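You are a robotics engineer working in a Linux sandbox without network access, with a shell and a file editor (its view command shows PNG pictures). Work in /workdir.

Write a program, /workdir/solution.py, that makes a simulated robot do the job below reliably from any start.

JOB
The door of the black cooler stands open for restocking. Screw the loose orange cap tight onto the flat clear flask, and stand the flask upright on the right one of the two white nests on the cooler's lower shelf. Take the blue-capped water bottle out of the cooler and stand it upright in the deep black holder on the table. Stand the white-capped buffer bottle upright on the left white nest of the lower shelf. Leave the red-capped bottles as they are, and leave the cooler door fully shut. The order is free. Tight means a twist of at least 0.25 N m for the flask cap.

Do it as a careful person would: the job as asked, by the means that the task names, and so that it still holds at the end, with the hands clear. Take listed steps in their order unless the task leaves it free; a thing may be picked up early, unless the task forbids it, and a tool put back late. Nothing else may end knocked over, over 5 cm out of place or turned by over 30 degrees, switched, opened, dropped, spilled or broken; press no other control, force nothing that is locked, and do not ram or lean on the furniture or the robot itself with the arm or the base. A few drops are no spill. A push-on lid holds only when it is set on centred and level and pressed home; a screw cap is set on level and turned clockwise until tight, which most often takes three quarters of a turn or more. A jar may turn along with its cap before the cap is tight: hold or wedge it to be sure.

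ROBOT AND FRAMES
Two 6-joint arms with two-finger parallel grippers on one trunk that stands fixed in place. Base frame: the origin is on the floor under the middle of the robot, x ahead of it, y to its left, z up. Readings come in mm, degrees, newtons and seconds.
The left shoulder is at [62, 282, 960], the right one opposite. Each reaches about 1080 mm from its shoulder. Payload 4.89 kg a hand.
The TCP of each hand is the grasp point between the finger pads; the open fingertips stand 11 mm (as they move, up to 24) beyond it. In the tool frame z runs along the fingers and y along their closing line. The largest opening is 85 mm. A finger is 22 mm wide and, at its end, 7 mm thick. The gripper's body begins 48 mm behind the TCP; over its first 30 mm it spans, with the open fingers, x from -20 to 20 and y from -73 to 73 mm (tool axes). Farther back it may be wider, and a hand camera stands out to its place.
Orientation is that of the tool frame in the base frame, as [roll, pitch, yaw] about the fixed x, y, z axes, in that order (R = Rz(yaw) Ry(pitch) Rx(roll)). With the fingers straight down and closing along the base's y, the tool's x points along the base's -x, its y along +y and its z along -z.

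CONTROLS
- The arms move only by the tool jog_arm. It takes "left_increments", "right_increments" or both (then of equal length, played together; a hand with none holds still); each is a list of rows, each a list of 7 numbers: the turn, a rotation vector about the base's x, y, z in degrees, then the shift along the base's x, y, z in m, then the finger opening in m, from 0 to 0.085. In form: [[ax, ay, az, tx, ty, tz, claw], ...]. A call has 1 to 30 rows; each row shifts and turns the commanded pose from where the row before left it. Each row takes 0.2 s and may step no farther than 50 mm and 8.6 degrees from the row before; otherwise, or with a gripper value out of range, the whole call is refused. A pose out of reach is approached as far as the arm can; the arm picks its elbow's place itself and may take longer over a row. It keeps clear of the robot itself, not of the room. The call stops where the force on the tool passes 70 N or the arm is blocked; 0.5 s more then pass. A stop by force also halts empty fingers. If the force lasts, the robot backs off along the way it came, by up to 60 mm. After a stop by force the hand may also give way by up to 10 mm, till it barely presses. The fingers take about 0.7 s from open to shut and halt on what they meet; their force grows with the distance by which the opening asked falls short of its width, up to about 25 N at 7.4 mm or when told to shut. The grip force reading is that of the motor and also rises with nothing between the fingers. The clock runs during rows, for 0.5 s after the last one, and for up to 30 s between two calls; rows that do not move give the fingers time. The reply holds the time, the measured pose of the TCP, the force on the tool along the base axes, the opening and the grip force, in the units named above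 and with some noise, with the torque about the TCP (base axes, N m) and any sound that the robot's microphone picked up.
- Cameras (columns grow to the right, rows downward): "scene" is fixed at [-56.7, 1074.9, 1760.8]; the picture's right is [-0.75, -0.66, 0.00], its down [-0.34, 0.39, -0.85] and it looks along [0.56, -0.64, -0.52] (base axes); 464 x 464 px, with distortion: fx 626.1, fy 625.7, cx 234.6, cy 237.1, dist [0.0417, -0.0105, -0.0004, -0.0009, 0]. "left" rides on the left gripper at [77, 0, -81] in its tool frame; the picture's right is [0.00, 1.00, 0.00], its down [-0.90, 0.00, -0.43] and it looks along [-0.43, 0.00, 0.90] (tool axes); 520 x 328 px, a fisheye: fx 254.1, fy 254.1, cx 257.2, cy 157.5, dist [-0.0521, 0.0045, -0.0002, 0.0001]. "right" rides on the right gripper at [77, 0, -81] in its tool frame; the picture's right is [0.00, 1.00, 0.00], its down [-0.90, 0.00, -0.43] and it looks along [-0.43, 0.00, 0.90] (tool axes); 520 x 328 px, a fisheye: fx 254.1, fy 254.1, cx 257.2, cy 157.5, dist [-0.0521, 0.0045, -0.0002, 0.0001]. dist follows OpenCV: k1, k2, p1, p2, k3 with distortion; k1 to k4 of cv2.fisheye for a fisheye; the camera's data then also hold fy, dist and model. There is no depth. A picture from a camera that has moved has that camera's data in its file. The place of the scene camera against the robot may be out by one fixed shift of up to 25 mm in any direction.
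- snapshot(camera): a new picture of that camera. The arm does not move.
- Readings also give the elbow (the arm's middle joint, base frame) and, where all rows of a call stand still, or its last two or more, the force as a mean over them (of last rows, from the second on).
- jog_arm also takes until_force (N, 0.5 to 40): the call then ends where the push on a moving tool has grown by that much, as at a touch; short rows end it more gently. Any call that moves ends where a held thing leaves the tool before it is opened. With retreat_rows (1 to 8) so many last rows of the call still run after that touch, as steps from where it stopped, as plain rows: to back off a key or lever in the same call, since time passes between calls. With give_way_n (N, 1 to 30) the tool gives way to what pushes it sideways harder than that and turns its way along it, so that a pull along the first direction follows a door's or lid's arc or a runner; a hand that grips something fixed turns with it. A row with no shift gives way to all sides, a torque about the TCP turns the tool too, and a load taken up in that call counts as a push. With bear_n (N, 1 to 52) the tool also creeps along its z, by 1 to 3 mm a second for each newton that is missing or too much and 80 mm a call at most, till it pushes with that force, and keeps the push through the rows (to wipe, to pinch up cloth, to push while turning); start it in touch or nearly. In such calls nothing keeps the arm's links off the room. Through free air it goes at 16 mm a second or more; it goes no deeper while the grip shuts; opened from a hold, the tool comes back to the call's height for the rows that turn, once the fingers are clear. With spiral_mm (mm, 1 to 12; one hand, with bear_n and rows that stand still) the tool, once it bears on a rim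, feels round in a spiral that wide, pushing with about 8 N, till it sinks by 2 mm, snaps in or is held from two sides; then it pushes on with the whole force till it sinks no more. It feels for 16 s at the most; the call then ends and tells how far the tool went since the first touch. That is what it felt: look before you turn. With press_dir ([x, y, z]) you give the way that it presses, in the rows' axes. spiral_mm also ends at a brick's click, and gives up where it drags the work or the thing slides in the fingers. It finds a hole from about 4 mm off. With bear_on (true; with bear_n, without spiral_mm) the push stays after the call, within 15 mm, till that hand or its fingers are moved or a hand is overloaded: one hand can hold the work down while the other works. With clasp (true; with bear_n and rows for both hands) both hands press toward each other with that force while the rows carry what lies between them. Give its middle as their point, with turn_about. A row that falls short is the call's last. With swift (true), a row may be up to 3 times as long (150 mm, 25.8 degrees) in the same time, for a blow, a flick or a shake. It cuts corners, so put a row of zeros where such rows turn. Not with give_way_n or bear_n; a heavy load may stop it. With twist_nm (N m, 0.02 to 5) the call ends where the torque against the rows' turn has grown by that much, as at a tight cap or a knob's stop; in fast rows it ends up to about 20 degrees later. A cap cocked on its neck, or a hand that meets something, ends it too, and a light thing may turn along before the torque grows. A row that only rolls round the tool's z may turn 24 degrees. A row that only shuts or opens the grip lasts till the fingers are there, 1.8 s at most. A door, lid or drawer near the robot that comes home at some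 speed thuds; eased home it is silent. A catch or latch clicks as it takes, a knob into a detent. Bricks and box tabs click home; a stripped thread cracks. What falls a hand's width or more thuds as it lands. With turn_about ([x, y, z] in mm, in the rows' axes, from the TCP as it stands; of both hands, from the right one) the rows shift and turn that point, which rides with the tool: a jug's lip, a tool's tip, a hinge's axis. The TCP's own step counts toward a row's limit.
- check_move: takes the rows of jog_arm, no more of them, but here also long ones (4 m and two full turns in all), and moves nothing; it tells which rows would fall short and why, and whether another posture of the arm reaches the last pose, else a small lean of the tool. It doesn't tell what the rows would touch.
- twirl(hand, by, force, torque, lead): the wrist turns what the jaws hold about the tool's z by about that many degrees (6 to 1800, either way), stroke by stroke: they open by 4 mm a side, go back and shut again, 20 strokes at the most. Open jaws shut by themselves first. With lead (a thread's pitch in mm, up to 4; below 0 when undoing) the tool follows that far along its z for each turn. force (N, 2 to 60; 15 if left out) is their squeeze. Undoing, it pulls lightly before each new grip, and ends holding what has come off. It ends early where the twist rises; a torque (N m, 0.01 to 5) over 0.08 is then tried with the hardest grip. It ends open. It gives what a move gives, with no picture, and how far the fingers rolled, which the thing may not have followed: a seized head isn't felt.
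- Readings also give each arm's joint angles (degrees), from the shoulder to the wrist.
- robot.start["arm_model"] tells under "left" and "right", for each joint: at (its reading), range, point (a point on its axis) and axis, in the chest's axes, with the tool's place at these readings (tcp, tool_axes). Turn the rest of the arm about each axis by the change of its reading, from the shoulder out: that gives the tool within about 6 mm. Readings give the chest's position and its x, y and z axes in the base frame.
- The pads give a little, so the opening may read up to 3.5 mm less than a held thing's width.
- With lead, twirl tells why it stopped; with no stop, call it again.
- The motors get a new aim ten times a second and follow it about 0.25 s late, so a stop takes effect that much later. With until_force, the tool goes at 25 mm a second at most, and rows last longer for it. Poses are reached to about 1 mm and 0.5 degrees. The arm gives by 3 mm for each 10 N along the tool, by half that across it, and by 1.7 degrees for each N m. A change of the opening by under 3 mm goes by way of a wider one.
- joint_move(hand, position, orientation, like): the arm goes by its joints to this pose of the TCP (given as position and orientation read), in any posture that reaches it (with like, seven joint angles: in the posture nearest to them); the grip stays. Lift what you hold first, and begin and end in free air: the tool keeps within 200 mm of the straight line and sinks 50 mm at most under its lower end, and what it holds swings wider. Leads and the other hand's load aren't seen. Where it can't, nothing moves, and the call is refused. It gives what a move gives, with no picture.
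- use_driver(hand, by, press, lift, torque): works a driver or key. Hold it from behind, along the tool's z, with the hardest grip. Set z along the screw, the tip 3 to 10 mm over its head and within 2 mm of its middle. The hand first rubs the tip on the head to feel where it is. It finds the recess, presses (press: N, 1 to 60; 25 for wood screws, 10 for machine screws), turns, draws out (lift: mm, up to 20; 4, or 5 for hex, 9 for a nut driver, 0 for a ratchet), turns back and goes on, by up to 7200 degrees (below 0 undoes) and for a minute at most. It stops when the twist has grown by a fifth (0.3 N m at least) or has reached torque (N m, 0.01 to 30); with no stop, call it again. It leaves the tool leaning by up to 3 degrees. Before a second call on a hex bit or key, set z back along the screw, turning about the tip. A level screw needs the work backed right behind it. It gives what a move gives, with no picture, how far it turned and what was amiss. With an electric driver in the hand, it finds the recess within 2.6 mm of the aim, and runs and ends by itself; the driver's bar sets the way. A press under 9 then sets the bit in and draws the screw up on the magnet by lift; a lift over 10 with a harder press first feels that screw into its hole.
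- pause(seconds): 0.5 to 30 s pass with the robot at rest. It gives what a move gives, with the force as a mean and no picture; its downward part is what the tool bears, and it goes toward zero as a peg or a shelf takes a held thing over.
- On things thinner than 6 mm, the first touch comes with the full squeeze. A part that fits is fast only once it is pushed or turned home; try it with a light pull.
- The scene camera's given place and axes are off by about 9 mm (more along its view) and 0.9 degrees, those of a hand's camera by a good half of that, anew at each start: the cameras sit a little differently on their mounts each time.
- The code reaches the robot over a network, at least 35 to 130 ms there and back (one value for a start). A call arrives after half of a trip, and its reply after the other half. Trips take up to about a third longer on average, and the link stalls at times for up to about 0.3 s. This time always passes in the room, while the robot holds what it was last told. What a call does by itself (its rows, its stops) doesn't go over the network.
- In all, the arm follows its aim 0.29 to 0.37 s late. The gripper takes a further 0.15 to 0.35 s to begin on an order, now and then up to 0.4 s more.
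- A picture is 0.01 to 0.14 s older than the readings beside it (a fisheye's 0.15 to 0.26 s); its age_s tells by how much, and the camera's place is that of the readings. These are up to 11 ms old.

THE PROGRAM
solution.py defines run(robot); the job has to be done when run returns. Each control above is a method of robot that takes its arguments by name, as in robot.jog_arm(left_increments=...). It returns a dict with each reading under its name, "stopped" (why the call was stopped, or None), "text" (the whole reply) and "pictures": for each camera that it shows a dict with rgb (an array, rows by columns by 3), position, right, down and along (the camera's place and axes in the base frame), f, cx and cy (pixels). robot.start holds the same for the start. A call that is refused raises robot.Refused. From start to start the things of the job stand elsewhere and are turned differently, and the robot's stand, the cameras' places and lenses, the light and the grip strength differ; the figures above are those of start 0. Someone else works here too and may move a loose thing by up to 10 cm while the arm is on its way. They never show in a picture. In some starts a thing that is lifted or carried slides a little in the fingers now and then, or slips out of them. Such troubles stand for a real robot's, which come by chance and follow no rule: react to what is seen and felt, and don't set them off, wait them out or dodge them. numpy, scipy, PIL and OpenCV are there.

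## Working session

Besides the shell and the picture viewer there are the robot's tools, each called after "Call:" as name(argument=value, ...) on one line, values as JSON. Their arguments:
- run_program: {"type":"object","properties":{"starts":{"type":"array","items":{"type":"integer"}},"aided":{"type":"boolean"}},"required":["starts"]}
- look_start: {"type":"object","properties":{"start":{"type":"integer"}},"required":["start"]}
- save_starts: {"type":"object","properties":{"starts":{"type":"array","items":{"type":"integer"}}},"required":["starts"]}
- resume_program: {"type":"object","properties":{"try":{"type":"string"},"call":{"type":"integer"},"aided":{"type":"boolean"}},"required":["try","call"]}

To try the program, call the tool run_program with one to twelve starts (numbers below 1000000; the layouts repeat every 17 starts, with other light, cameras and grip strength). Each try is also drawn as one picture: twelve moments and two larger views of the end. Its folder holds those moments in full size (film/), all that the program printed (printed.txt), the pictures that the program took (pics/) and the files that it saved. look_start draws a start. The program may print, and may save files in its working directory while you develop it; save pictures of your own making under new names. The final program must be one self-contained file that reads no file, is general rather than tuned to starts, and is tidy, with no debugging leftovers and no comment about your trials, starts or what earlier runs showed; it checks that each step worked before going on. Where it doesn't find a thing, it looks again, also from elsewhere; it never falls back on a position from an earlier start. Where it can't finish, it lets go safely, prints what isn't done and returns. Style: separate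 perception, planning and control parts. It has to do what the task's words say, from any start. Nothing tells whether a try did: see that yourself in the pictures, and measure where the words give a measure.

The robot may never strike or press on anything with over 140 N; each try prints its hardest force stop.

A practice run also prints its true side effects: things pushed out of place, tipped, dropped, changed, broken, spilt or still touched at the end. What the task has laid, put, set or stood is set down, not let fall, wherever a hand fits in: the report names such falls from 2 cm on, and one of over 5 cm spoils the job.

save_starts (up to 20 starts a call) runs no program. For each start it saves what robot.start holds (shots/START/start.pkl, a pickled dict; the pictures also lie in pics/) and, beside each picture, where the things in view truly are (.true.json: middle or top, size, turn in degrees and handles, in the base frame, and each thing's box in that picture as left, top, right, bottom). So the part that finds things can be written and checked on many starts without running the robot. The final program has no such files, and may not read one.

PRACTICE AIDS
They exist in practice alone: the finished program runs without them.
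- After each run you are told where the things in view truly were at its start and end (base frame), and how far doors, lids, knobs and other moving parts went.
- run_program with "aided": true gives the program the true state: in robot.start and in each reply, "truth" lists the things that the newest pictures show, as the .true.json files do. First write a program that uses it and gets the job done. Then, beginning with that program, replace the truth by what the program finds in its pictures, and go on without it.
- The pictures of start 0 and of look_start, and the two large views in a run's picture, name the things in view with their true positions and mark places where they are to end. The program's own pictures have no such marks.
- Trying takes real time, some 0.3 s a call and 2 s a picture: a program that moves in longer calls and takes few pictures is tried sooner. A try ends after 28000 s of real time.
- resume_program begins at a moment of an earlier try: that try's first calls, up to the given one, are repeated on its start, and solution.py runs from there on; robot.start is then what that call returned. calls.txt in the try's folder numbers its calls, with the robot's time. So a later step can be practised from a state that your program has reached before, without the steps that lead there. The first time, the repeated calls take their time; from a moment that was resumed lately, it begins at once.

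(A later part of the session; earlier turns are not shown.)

```bash
cd /workdir; cat build.sh; wc -l src/*; cat src/p0_head.py src/p1_perception.py
```

```text
#!/bin/bash
# usage: build.sh [dev]
cd /workdir
python3 - "$1" "${2:-{\}}" <<'P'
import sys
parts=[open(f'src/{n}.py').read().strip('\n') for n in ('p0_head','p1_perception','p2_planning','p3_control','p4_job')]
if sys.argv[1]=='dev': parts.append(open('dev/trace.py').read().replace('TEST = {}','TEST = '+sys.argv[2]).strip('\n'))
open('solution.py','w').write('\n\n\n'.join(parts)+'\n')
P
python3 -c "import ast;ast.parse(open('/workdir/solution.py').read())" && wc -l solution.py
  127 src/p0_head.py
  557 src/p1_perception.py
  471 src/p2_planning.py
  135 src/p3_control.py
  432 src/p4_job.py
 1722 total
"""Cap the flask, restock the cooler and shut its door.

Parts: geometry, perception (edge models fitted to hand-camera pictures), planning
(kinematics and clearance), control (checked moves) and the job itself.
Lengths are in mm and angles in degrees, in the robot's base frame unless noted.
"""
from collections import namedtuple
from contextlib import suppress
from copy import copy
from functools import cached_property, partial

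import cv2
import numpy as np
from scipy.spatial.transform import Rotation

# ======================================================================================
# Geometry
# ======================================================================================

EX, EY, EZ = np.eye(3)

TABLE_Z = 800.0
SHELF_Z, NEST_Z = 1001.0, 1015.0
HOLDER_FLOOR = 6.0
CAP_HEIGHT, NECK_WIDTH = 17.0, 11.0
FLASK_HEIGHT, BOTTLE_HEIGHT = 156.0, 179.0
BALANCE_HEIGHT = 60.0  # the flask and the bottles swivel about a point this high

# The bench frame rides with the furniture; it equals the base frame when the robot
# stands at its nominal place.
LEFT_NEST = np.array([800.0, 0.0, NEST_Z])
RIGHT_NEST = np.array([800.0, -135.0, NEST_Z])
DOOR_HINGE = np.array([666.0, -341.0, 0.0])
DOOR_LENGTH = 575.0


class Unfinished(Exception):
    """A step cannot be completed."""


def turn(axis, angle):
    """Rotation matrix about a unit axis."""
    x, y, z = axis
    cross = np.array([[0, -z, y], [z, 0, -x], [-y, x, 0]])
    angle = np.radians(angle)
    return np.eye(3) + np.sin(angle) * cross + (1 - np.cos(angle)) * cross @ cross


def heading(vector):
    return np.degrees(np.arctan2(vector[1], vector[0]))


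def wrap(angle, period=360.0):
    return (angle + period / 2) % period - period / 2


def unit(vectors):
    return vectors / (np.linalg.norm(vectors, axis=-1, keepdims=True) + 1e-12)


def rotation_between(start, end):
    """Rotation vector, in degrees, that takes one orientation to another."""
    return Rotation.from_matrix(end @ start.T).as_rotvec(degrees=True)


def pointing(azimuth, pitch, roll=0.0):
    """Tool axes with the fingers along an azimuth, pitched down; roll 0 has the camera on top."""
    level = np.array([[0.0, 0, 1], [0, -1, 0], [1, 0, 0]])
    return turn(EZ, azimuth) @ turn(EY, pitch) @ level @ turn(EZ, roll)


def downward(yaw):
    """Tool axes with the fingers straight down; the camera faces along the yaw."""
    return pointing(yaw, 90, 180)


class Pose:
    """A position with axes (the columns of a rotation matrix)."""

    def __init__(self, position, axes=np.eye(3)):
        self.position = np.array(position, float)
        self.axes = np.array(axes, float)

    def __matmul__(self, other):
        return Pose(self.outward(other.position), self.axes @ other.axes)

    def inverse(self):
        return Pose(-self.position @ self.axes, self.axes.T)

    def outward(self, points):
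        return np.asarray(points) @ self.axes.T + self.position

    def inward(self, points):
        return (np.asarray(points) - self.position) @ self.axes

    def shifted(self, shift):
        return Pose(self.position + shift, self.axes)

    def turned(self, axis, angle, pivot):
        rotation = turn(axis, angle)
        return Pose(pivot + rotation @ (self.position - pivot), rotation @ self.axes)

    def at_height(self, z):
        return Pose((*self.position[:2], z), self.axes)

    def distance(self, other):
        return np.linalg.norm(self.position - other.position)

    @property
    def yaw(self):
        return heading(self.axes[:, 0])

    @property
    def pitch(self):
        """How far the z axis dips below the level."""
        return -np.degrees(np.arcsin(np.clip(self.axes[2, 2], -1, 1)))


def upright(position, yaw=0.0):
    return Pose(position, turn(EZ, yaw))


def fingertip_reach(opening):
    """How far the fingertips stand beyond the TCP."""
    return 24.0 - 13.0 * (max(opening, 0.0) / 85.0) ** 3


# ======================================================================================
# Perception
# ======================================================================================

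# Picture channels. An outline is expected to be higher inside than outside in its channel.
LIGHT, SLATE, ORANGE, BLUE = range(4)
CLEAR_EDGE = np.array([2.0, 4.0, 4.0, 4.0])
EDGE_BLEED = 0.3  # pixels by which blur widens an outline

Part = namedtuple("Part", "vertices channel")
Edges = namedtuple("Edges", "points tangents channels")
Freedom = namedtuple("Freedom", "axis pivot spread")
Match = namedtuple("Match", "pose quality")
Load = namedtuple("Load", "thing in_hand width")


def round_part(channel, *rings):
    """A convex solid of revolution from (radius, height) rings."""
    angles = np.linspace(0, 2 * np.pi, 48, endpoint=False)
    return Part(np.array([(r * np.cos(a), r * np.sin(a), z) for r, z in rings for a in angles]),
                channel)


def block_part(channel, *levels, corner=1.0, middle=(0, 0, 0)):
    """A convex solid from (length, width, height) rectangles with rounded corners."""
    angles = np.radians([quarter + a for quarter in (0, 90, 180, 270) for a in (1, 30, 60, 89)])
    around = np.column_stack([np.cos(angles), np.sin(angles)])
    rings = []
    for length, width, z in levels:
        radius = min(corner, width / 2)
        ring = np.sign(around) * (length / 2 - radius, width / 2 - radius) + radius * around
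        rings.append(np.column_stack([ring, np.full(len(ring), z)]))
    return Part(np.vstack(rings) + middle, channel)


# A shape is a tuple of convex parts, origin under its middle; earlier parts hide later ones.
LOOSE_CAP = (round_part(ORANGE, (14.3, 0.3), (14.7, 15.2), (13.4, 17)),)
UPTURNED_CAP = (round_part(ORANGE, (13.4, 0), (14.7, 1.8), (14.3, 16.7)),)
ROLLED_CAP = (Part(Pose((-8.5, 0, 14.6), turn(EY, 90)).outward(LOOSE_CAP[0].vertices), ORANGE),)
COLLAR = (round_part(ORANGE, (14.3, 136.8), (14.4, 138.6)),)
SEATED_TOP = (round_part(ORANGE, (13.9, 136.5), (14.5, 147), (14.4, 160.3), (13.7, 161.8)),)
SCREWED_TOP = (round_part(ORANGE, (13.9, 136.5), (14.5, 144), (14.4, 157.1), (13.7, 158.6)),)
FLASK_BODY = block_part(LIGHT, (81.2, 37.8, 0.7), (81.4, 38.8, 91.6), (25, 10.5, 131), corner=9.0)
BOTTLE_CAP_RINGS = ((20.1, 159.1), (20.2, 177), (19.2, 178.5))
BLUE_TOP = (round_part(BLUE, (19.7, 153.5), *BOTTLE_CAP_RINGS),)
WHITE_TOP = (round_part(LIGHT, *BOTTLE_CAP_RINGS),)
BOTTLE_BODY = round_part(LIGHT, (34.2, 0), (36.6, 4), (36.6, 121), (17.5, 152.6))
HOLDER = (block_part(SLATE, (139.2, 97, 1), (140.2, 95.5, 31.4)),)
NESTS = tuple(block_part(LIGHT, (140.8, 97.2, -5.2), (139.2, 98.7, -1.4), middle=nest - LEFT_NEST)
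              for nest in (LEFT_NEST, RIGHT_NEST))
DOOR_RAIL = (block_part(SLATE, (520, 42, 820), (520, 42, 872), middle=(310, -13, 0)),)


def outline(shape, eye, count=40):
    """Points along the silhouettes of a shape as seen from an eye in the shape's frame."""
    found, nearer = [], []
    for part in shape:
        along = unit(part.vertices.mean(0) - eye)
        right = unit(np.cross(along, EX if abs(along[0]) < 0.7 else EY))
        basis = np.column_stack([right, np.cross(along, right), along])

        def flatten(points, basis=basis):
            local = (points - eye) @ basis
            return (1000 * local[:, :2] / np.maximum(local[:, 2:], 1.0)).astype(np.float32)

        flat = flatten(part.vertices)
        order = cv2.convexHull(flat, returnPoints=False)[:, 0]
        ring = part.vertices[np.append(order, order[0])]
        spans = np.linalg.norm(np.diff(flat[np.append(order, order[0])], axis=0), axis=1)
        marks = np.append(0, np.cumsum(spans))
        stops = (np.arange(count) + 0.5) * marks[-1] / count
        side = np.searchsorted(marks, stops) - 1
        steps = ring[side + 1] - ring[side]
        points = ring[side] + steps * ((stops - marks[side]) / spans[side])[:, None]
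        shown = np.ones(count, bool)
        for cover, cover_flatten in nearer:
            shown &= [cv2.pointPolygonTest(cover, tuple(map(float, p)), True) < -8
                      for p in cover_flatten(points)]
        nearer.append((flat[order], flatten))
        found.append((points[shown], unit(steps[shown]), np.full(shown.sum(), part.channel)))
    return Edges(*map(np.concatenate, zip(*found)))


class Mount:
    """The correction from a hand camera's stated place to its true one."""

    def __init__(self):
        self.error = np.zeros(6)

    @property
    def pose(self):
        return Pose(self.error[:3], Rotation.from_rotvec(self.error[3:], degrees=True).as_matrix())


class View:
    """One fisheye picture with the pose of the hand that took it."""

    def __init__(self, picture, hand, opening, mount):
        self.rgb = np.asarray(picture["rgb"], np.float32)
        self.stated = Pose(picture["position"],
                           np.column_stack([picture[key] for key in ("right", "down", "along")]))
        self.focal = np.array([picture["f"], picture["fy"]])
        self.centre = np.array([picture["cx"], picture["cy"]])
        self.distortion = np.array(picture["dist"][:4])
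        self.hand, self.opening, self.mount = hand, opening, mount
        self._slopes = {}

    @property
    def camera(self):
        return self.stated @ self.mount.pose

    def _stretch(self, angle):
        square = angle * angle
        k1, k2, k3, k4 = self.distortion
        return 1 + square * (k1 + square * (k2 + square * (k3 + square * k4)))

    def project(self, points):
        local = self.camera.inward(points)
        radius = np.hypot(local[..., 0], local[..., 1]) + 1e-9
        angle = np.minimum(np.arctan2(radius, local[..., 2]), 1.6)
        scale = angle * self._stretch(angle) / radius
        return local[..., :2] * scale[..., None] * self.focal + self.centre

    @cached_property
    def channels(self):
        light = 60 * np.log(self.rgb.mean(2) + 15)
        blueness = 180 * np.log((self.rgb[..., 2] + 15) / (self.rgb[..., 0] + 15))
        slate = cv2.GaussianBlur(blueness - 0.4 * light, (0, 0), 0.8)
        red, green, blue = np.moveaxis(25 * np.sqrt(self.rgb + 5), -1, 0)
        orange = np.minimum(red - green, np.maximum(3 * (green - blue), 0) + 10)
        return np.stack([light, slate, orange, blue - red])

    def slopes(self, blur):
        """Channel gradients, as rise per blur width: [channel, row, column, direction]."""
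        if blur not in self._slopes:
            smooth = [cv2.GaussianBlur(c, (0, 0), blur) for c in self.channels]
            self._slopes[blur] = np.stack([np.stack(np.gradient(c)[::-1], -1) for c in smooth]) * max(blur, 1)
        return self._slopes[blur]

    @cached_property
    def lens_area(self):
        rows, columns = np.indices(self.rgb.shape[:2])
        inside = np.hypot(columns - self.centre[0], rows - self.centre[1]) < self.rgb.shape[1] / 2 - 8
        inside[:3], inside[-3:], inside[:, :3], inside[:, -3:] = False, False, False, False
        return inside

    @cached_property
    def free_area(self):
        """The part of the picture that the gripper does not cover."""
        tip, gap = fingertip_reach(self.opening), self.opening / 2
        blocks = [((12, gap - 1, gap + 10, tip + 1), (12, gap - 1, gap + 18, tip - 40)),
                  ((19, gap - 2, gap + 22, tip - 42), (20, 0, 62, -72))]
        solids = [self.hand.outward([(sign * x, side * y, z) for x, inner, outer, z in block
                                     for sign in (-1, 1) for y in (inner, outer)])
                  for side in (-1, 1) for block in blocks]
        return self.lens_area & ~self._covered(solids)

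    def _covered(self, solids):
        mask = np.zeros(self.rgb.shape[:2], np.uint8)
        for corners in solids:
            if self.camera.inward(corners)[:, 2].min() > 0:
                cv2.fillConvexPoly(mask, cv2.convexHull(self.project(corners).astype(np.int32)), 1)
        return cv2.dilate(mask, np.ones((5, 5), np.uint8)).astype(bool)

    def behind(self, covers):
        """The same view without the parts that some (shape, pose) covers hide."""
        view = copy(self)
        view.free_area = self.free_area & ~self._covered(
            [pose.outward(part.vertices) for shape, pose in covers for part in shape])
        return view

    def cells(self, pixels, in_hand=False):
        """Rows and columns of pixels, and which of them can be seen."""
        height, width = self.rgb.shape[:2]
        rows = np.clip(np.rint(pixels[..., 1]), 0, height - 1).astype(int)
        columns = np.clip(np.rint(pixels[..., 0]), 0, width - 1).astype(int)
        return rows, columns, (self.lens_area if in_hand else self.free_area)[rows, columns]

    def trace(self, shape, pose):
        """A shape's outline in the base frame, with its pixels, inward normals and channels."""
        edges = outline(shape, pose.inward(self.camera.position))
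        points = pose.outward(edges.points)
        pixels = self.project(points)
        run = unit(self.project(pose.outward(edges.points + 0.1 * edges.tangents)) - pixels)
        return points, pixels, np.column_stack([-run[:, 1], run[:, 0]]), edges.channels


def edge_offsets(view, shape, pose, reach, in_hand=False):
    """Where the picture's edges lie relative to a shape's outline.

    Returns the outline points, the pixels that each moves along its normal per mm, the
    offsets in pixels and the strengths of the edges (0 to 1, NaN where hidden).
    """
    points, pixels, normals, channels = view.trace(shape, pose)
    steps = np.arange(-reach - 0.5, reach + 0.51, 0.25)
    line = (pixels[:, None] + steps[:, None] * normals[:, None]).astype(np.float32)
    rise = np.zeros(line.shape[:2])
    for channel in np.unique(channels):
        rows = channels == channel
        slope = cv2.remap(view.slopes(0.7)[channel], line[rows, :, 0], line[rows, :, 1], cv2.INTER_CUBIC)
        rise[rows] = (slope * normals[rows, None]).sum(-1) / CLEAR_EDGE[channel]
    before, middle, after = rise[:, :-4], rise[:, 2:-2], rise[:, 4:]
    peaks = np.where((middle >= rise[:, 1:-3]) & (middle >= rise[:, 3:-1]) & (middle > 0), middle, 0)
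    best = (np.sqrt(peaks) * np.exp(-0.5 * (steps[2:-2] / reach) ** 2)).argmax(1)
    pick = np.arange(len(best)), best
    curve = np.minimum(before[pick] - 2 * middle[pick] + after[pick], -1e-6)
    between = np.clip(0.25 * (before[pick] - after[pick]) / curve, -0.25, 0.25)
    offsets = steps[2:-2][best] + between + EDGE_BLEED
< truncated lines 353-403 >
...reedoms)
                blocks.append((rows, offsets, np.nan_to_num(strengths)))
        rows, offsets, strengths = map(np.concatenate, zip(*blocks))
        step = np.zeros(starts[-1])
        for tolerance in (reach, reach / 2, reach / 3):
            weights = strengths / (1 + ((offsets - rows @ step) / tolerance) ** 2) ** 2
            step = np.linalg.solve(rows.T @ (rows * weights[:, None]) + np.diag(stiffness),
                                   rows.T @ (weights * offsets) - stiffness * moved)
        moved += step
        if calibrate:
            mount.error = moved[:6].copy()
        for index, (target, start) in enumerate(zip(targets, starts)):
            for (axis, pivot, _), amount in zip(target[3], step[start:]):
                pose = poses[index]
                poses[index] = pose.shifted(amount * axis) if pivot is None else pose.turned(axis, amount, pivot)
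    return poses


def scan(views, shape, pose, shifts, step, in_hand=False):
    """Scores a shape at a pose moved by each of many shifts, which lie a step apart."""
    hits, seen, total = np.zeros(len(shifts)), np.zeros(len(shifts)), 0
    for view in views:
        points, _, normals, channels = view.trace(shape, pose)
        spacing = step * view.focal[0] / np.linalg.norm(points - view.camera.position, axis=1).min()
        slopes = view.slopes(1.5 if spacing < 4 else 2.5 if spacing < 7 else 4.0)
        rows, columns, shown = view.cells(view.project(points + shifts[:, None]), in_hand)
        rise = (slopes[channels, rows, columns] * normals).sum(-1) / CLEAR_EDGE[channels]
        hits += (np.tanh(np.maximum(rise, 0) / 1.5) * shown).sum(1)
        seen, total = seen + shown.sum(1), total + len(points)
    return hits / np.maximum(seen, 0.6 * total)


def grid(first, second, radius, step):
    ticks = np.arange(-radius, radius + 0.1, step)
    return np.array([a * first + b * second for a in ticks for b in ticks])


def search(views, shape, guesses, radius=24.0, oblong=False, keep=4):
    """The best match of a standing thing within a radius of any of the guessed poses."""
    shifts = grid(EX, EY, radius, 4.0)
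    ranked = []
    for guess in guesses:
        scores = scan(views, shape, guess, shifts, 4.0)
        ranked.append(Match(guess.shifted(shifts[scores.argmax()]), scores.max()))
    matches = []
    for pose, _ in sorted(ranked, key=lambda match: -match.quality)[:keep]:
        pose, = adjust([(views, shape, pose, standing(pose, oblong))])
        matches.append(Match(pose, quality(views, shape, pose)))
    return max(matches, key=lambda match: match.quality)


def tiles(frame, x_range, y_range, z, yaws=(0,)):
    """Guesses that cover an area of a level surface."""
    return [frame @ upright((x, y, z), yaw) for yaw in yaws
            for x in np.arange(x_range[0] + 24, x_range[1] + 24, 48)
            for y in np.arange(y_range[0] + 24, y_range[1] + 24, 48)]


def share_in_view(view, shape, pose):
    return view.cells(view.trace(shape, pose)[1])[2].mean()


def is_hollow(views, pose):
    """Whether a cap shows its dark inside within a brighter rim."""
    def redness(radius):
        ring = pose.outward(round_part(ORANGE, (radius, CAP_HEIGHT)).vertices)
        return np.median([view.rgb[(*view.cells(view.project(ring))[:2], 0)] for view in views])

    return redness(5.0) < 0.85 * redness(12.5)


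class Thing:
    """A loose thing: its coloured top, its body, its solid blocks and its last seen pose."""

    def __init__(self, name, top, body, blocks, grip_width=None, oblong=False):
        self.name, self.top, self.body, self.blocks = name, top, body, blocks
        self.grip_width, self.oblong = grip_width, oblong
        self.pose = None

    @property
    def shape(self):
        return self.top + self.body

    def lies_like(self, earlier):
        return (self.pose is not None and self.top is earlier.top and self.pose.distance(earlier.pose) < 6
                and abs(wrap(self.pose.yaw - earlier.pose.yaw, 180)) * self.oblong < 5)


class Scene:
    """What is known of the room; kept up to date from the left hand's pictures."""

    def __init__(self):
        bottle = [(74, 74, 140, 37), (42, 42, BOTTLE_HEIGHT, 21)]
        self.cap = Thing("orange cap", LOOSE_CAP, (), [(29, 29, CAP_HEIGHT, 14.5)], 28.3)
        self.flask = Thing("flask", COLLAR, (FLASK_BODY,),
                           [(82, 39, 105, 9), (52, 29, 125, 9), (29, 29, 160, 14.5)], 38.7, oblong=True)
        self.water = Thing("water bottle", BLUE_TOP, (BOTTLE_BODY,), bottle, 72.5)
        self.buffer = Thing("buffer bottle", WHITE_TOP, (BOTTLE_BODY,), bottle, 72.5)
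        self.holder = Thing("black holder", (), HOLDER, [(140, 98, 42, 1)], oblong=True)
        self.things = [self.cap, self.flask, self.water, self.buffer, self.holder]
        self.bench = None
        self.door_angle = None

    def in_cooler(self, position):
        x, y, _ = self.bench.inward(position)
        return x > 690 and y < 210

    def seat(self, thing):
        """Where a thing is to stand in the end."""
        if thing is self.water:
            return self.holder.pose.shifted(HOLDER_FLOOR * EZ)
        return self.bench @ Pose(RIGHT_NEST if thing is self.flask else LEFT_NEST)

    def is_seated(self, thing):
        return thing.pose is not None and thing.pose.distance(self.seat(thing)) < 13

    def find_bench(self, views):
        """Finds the furniture from the two nests of the lower shelf."""
        guesses = tiles(Pose((0, 0, 0)), (680, 920), (-120, 170), NEST_Z, (0, -5, 5))
        pose, match = search(views, NESTS, guesses, oblong=True)
        if match > 0.45:
            self.bench = pose @ Pose(-LEFT_NEST)
        return match > 0.45

    def door(self, angle):
        """The door's frame: x runs from the hinge to the free edge, y points outward."""
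        return self.bench @ upright(DOOR_HINGE, 90 + angle)

    def find_door(self, views):
        angles = np.arange(0.0, 121.0)
        scores = [scan(views, DOOR_RAIL, self.door(a), np.zeros((1, 3)), 8.0)[0] for a in angles]
        if max(scores) > 0.22:
            self.door_angle = angles[np.argmax(scores)]
        return max(scores) > 0.22

    def calibrate(self, cooler_views, table_views):
        """Finds the things on the table and fits the camera mount to all that was seen."""
        cap = search(table_views, LOOSE_CAP, self.table_tiles()).pose
        adjust([(table_views, LOOSE_CAP, cap, standing(cap))], (16, 12, 8, 5, 3, 2), calibrate=True)
        things = [thing for thing in (self.cap, self.flask, self.buffer, self.holder)
                  if self.find(thing, table_views, self.table_tiles())]
        if len(things) < 3:
            table_views[0].mount.error = np.zeros(6)
            return False
        nests = search(cooler_views, NESTS, [self.bench @ Pose(LEFT_NEST)], oblong=True).pose
        targets = [(table_views, t.shape, t.pose, standing(t.pose, t.oblong)) for t in things]
        *poses, nests = adjust(targets + [(cooler_views, NESTS, nests, standing(nests, True))],
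                               (4, 3, 2, 1.5, 1.5), calibrate=True)
        for thing, pose in zip(things, poses):
            thing.pose = pose
        self.bench = nests @ Pose(-LEFT_NEST)
        return True

    def table_tiles(self):
        return tiles(self.bench, (600, 1030), (240, 720), TABLE_Z)

    def cooler_tiles(self):
        return [guess for z in (NEST_Z, SHELF_Z) for guess in tiles(self.bench, (735, 925), (-220, 120), z)]

    def _uncovered(self, thing, view):
        """A view without the parts where other things stand before a thing."""
        if thing.pose is None:
            return view
        eye = view.camera.position[:2]
        reach = np.inf if thing is self.holder else np.linalg.norm(thing.pose.position[:2] - eye)
        return view.behind([(other.shape, other.pose) for other in self.things
                            if other not in (thing, self.holder) and other.pose is not None
                            and np.linalg.norm(other.pose.position[:2] - eye) < reach])

    def find(self, thing, views, guesses, radius=24.0):
        """Looks for a thing near the guessed poses and notes where it stands."""
        if thing is self.holder:
            return self._find_holder([self._uncovered(thing, view) for view in views], guesses, radius)
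        if thing is self.cap:
            return self._find_cap(views, guesses, radius)
        match = search(views, thing.shape if thing is self.buffer else thing.top, guesses, radius)
        if thing.oblong and match.quality >= 0.6:
            turned = [upright(match.pose.position, yaw) for yaw in range(0, 180, 6)]
            as_guessed = search(views, thing.shape, [match.pose], 0.0, oblong=True)
            match = search(views, thing.shape, turned, 0.0, oblong=True)
            if len(guesses) == 1 and as_guessed.quality > max(match.quality - 0.12, 0.6):
                match = as_guessed
        if match.quality >= 0.6:
            thing.pose = match.pose
        return match.quality >= 0.6

    def _find_cap(self, views, guesses, radius):
        """Also notes how the cap lies: upright, upturned or rolled on its side."""
        if self.flask.pose is not None:
            views = [view.behind([(COLLAR, self.flask.pose)]) for view in views]
        match = search(views, LOOSE_CAP, guesses, radius)
        top = UPTURNED_CAP if is_hollow(views, match.pose) else LOOSE_CAP
        if match.quality < 0.85:
            turned = [upright(guess.position, yaw) for guess in guesses for yaw in range(0, 180, 30)]
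            rolled = search(views, ROLLED_CAP, turned, radius, oblong=True)
            if rolled.quality > match.quality + 0.08:
                top, match = ROLLED_CAP, rolled
        if match.quality >= 0.6:
            self.cap.top, self.cap.oblong, self.cap.pose = top, top is ROLLED_CAP, match.pose
        return match.quality >= 0.6

    def _find_holder(self, views, guesses, radius):
        yaw = (self.holder.pose or self.bench).yaw
        near = len(guesses) == 1
        for turns in ([0],) if near else ([0], range(-80, 91, 10)):
            turned = [upright(guess.position, yaw + angle) for guess in guesses for angle in turns]
            match = search(views, HOLDER, turned, radius, oblong=True)
            if match.quality >= (0.4 if near else 0.52):
                self.holder.pose = match.pose
                return True
        return False

    def confirm(self, thing, view):
        """Whether a thing still stands where it was last seen; refines its pose if so."""
        return thing.pose is not None and self.find(thing, [view], [thing.pose], 8.0)

    def _faces_cooler(self, view):
        ahead = view.hand.outward((0, 0, 260))
        return self.in_cooler(ahead) and ahead[2] > SHELF_Z - 80

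    def track(self, thing, view):
        """Finds a thing at its last place or anywhere on the surface that the view faces."""
        return self.confirm(thing, view) or self.find(
            thing, [view], self.cooler_tiles() if self._faces_cooler(view) else self.table_tiles())

    def should_show(self, thing, view):
        view = self._uncovered(thing, view)
        return all(share_in_view(view, shape, thing.pose) > share
                   for shape, share in ((thing.shape, 0.7), (thing.top, 0.85)) if shape)

    def watch(self, view, besides=None):
        """Follows the bystanders that should be in a picture; tells whether one was moved."""
        moved = False
        for thing in self.things:
            last = thing.pose
            if thing is besides or last is None or self.in_cooler(last.position) != self._faces_cooler(view):
                continue
            if not self.should_show(thing, view) or thing is self.holder and self.is_seated(self.water):
                continue
            if not self.confirm(thing, view):
                self.find(thing, [view], tiles(last, (-120, 120), (-120, 120), 0))
            if thing.pose.distance(last) > 3 + 0.035 * last.distance(view.camera):
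                moved = True
            else:
                thing.pose = last
        return moved


def measure_in_hand(view, load):
    """The load as its coloured top shows it: the same unless it has slid, None if it is not seen.

    A thing slides along its axis; held from the side, it also swivels between the finger pads.
    """
    hand, top = view.hand, load.thing.top
    expected, middle = hand @ load.in_hand, top[0].vertices.mean(0)
    closing, along = hand.axes[:, 1], expected.axes[:, 2]
    across = unit(np.cross(closing, along))
    from_side = abs(along @ hand.axes[:, 2]) < 0.7
    shifts = np.vstack([grid(along, across * from_side, 12.0, 2.0) + aside * closing for aside in (-1.5, 0, 1.5)])
    freedoms = [Freedom(along, None, 10.0), Freedom(closing, None, 1.0), Freedom(across, None, 6.0)]
    room = max((expected.outward(middle) - hand.position) @ along + 30, 20)

    def with_top_moved(shift):
        swivel = np.degrees(np.arctan2(shift @ across, middle[2] - BALANCE_HEIGHT)) if from_side else 0.0
        return expected.turned(closing, swivel, expected.outward(middle)).shifted(shift)

    def top_shift(pose):
        return pose.outward(middle) - expected.outward(middle)

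    matches = []
    for slide in np.arange(0, room, 14):
        for sway in (0, -16, 16, -32, 32)[:5 if from_side else 1]:
            pose = with_top_moved(sway * across - slide * along)
            pose = pose.shifted(shifts[scan([view], top, pose, shifts, 2.0, in_hand=True).argmax()])
            for reaches in ((8, 5, 3), (4, 3, 2, 1.5)):
                pose, = adjust([([view], top, with_top_moved(top_shift(pose)), freedoms[:2 + from_side])],
                               reaches, in_hand=True)
            matches.append(Match(pose, quality([view], top, pose, in_hand=True)))
        if max(match.quality for match in matches) > 0.8:
            break
    pose, match = max(matches, key=lambda match: match.quality)
    slide = hand.axes.T @ top_shift(pose)
    if match < (0.55 if from_side else 0.45):
        return None
    if np.hypot(slide[0], slide[2]) < (5.5 if from_side else 3.0):
        return load
    return load._replace(in_hand=(hand.inverse() @ pose).shifted(-slide[1] * EY))


def measure_hanging(view, load):
    """The flask that hangs by its cap, as its body shows it; None if that is not seen."""
    pose, body = view.hand @ load.in_hand, load.thing.body
    axis, pivot = pose.axes[:, 2], pose.outward((0, 0, FLASK_HEIGHT))
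    turned = [pose.turned(axis, angle, pivot) for angle in range(-90, 90, 3)]
    pose = max(turned, key=lambda guess: scan([view], body, guess, np.zeros((1, 3)), 4.0)[0])
    freedoms = [Freedom(axis, pivot, 20.0), Freedom(view.hand.axes[:, 1], pivot, 1.0),
                Freedom(view.hand.axes[:, 0], pivot, 1.0)]
    pose, = adjust([([view], body, pose, freedoms)], (8, 5, 3, 2, 1.5))
    return load._replace(in_hand=view.hand.inverse() @ pose) if quality([view], body, pose) > 0.45 else None
```

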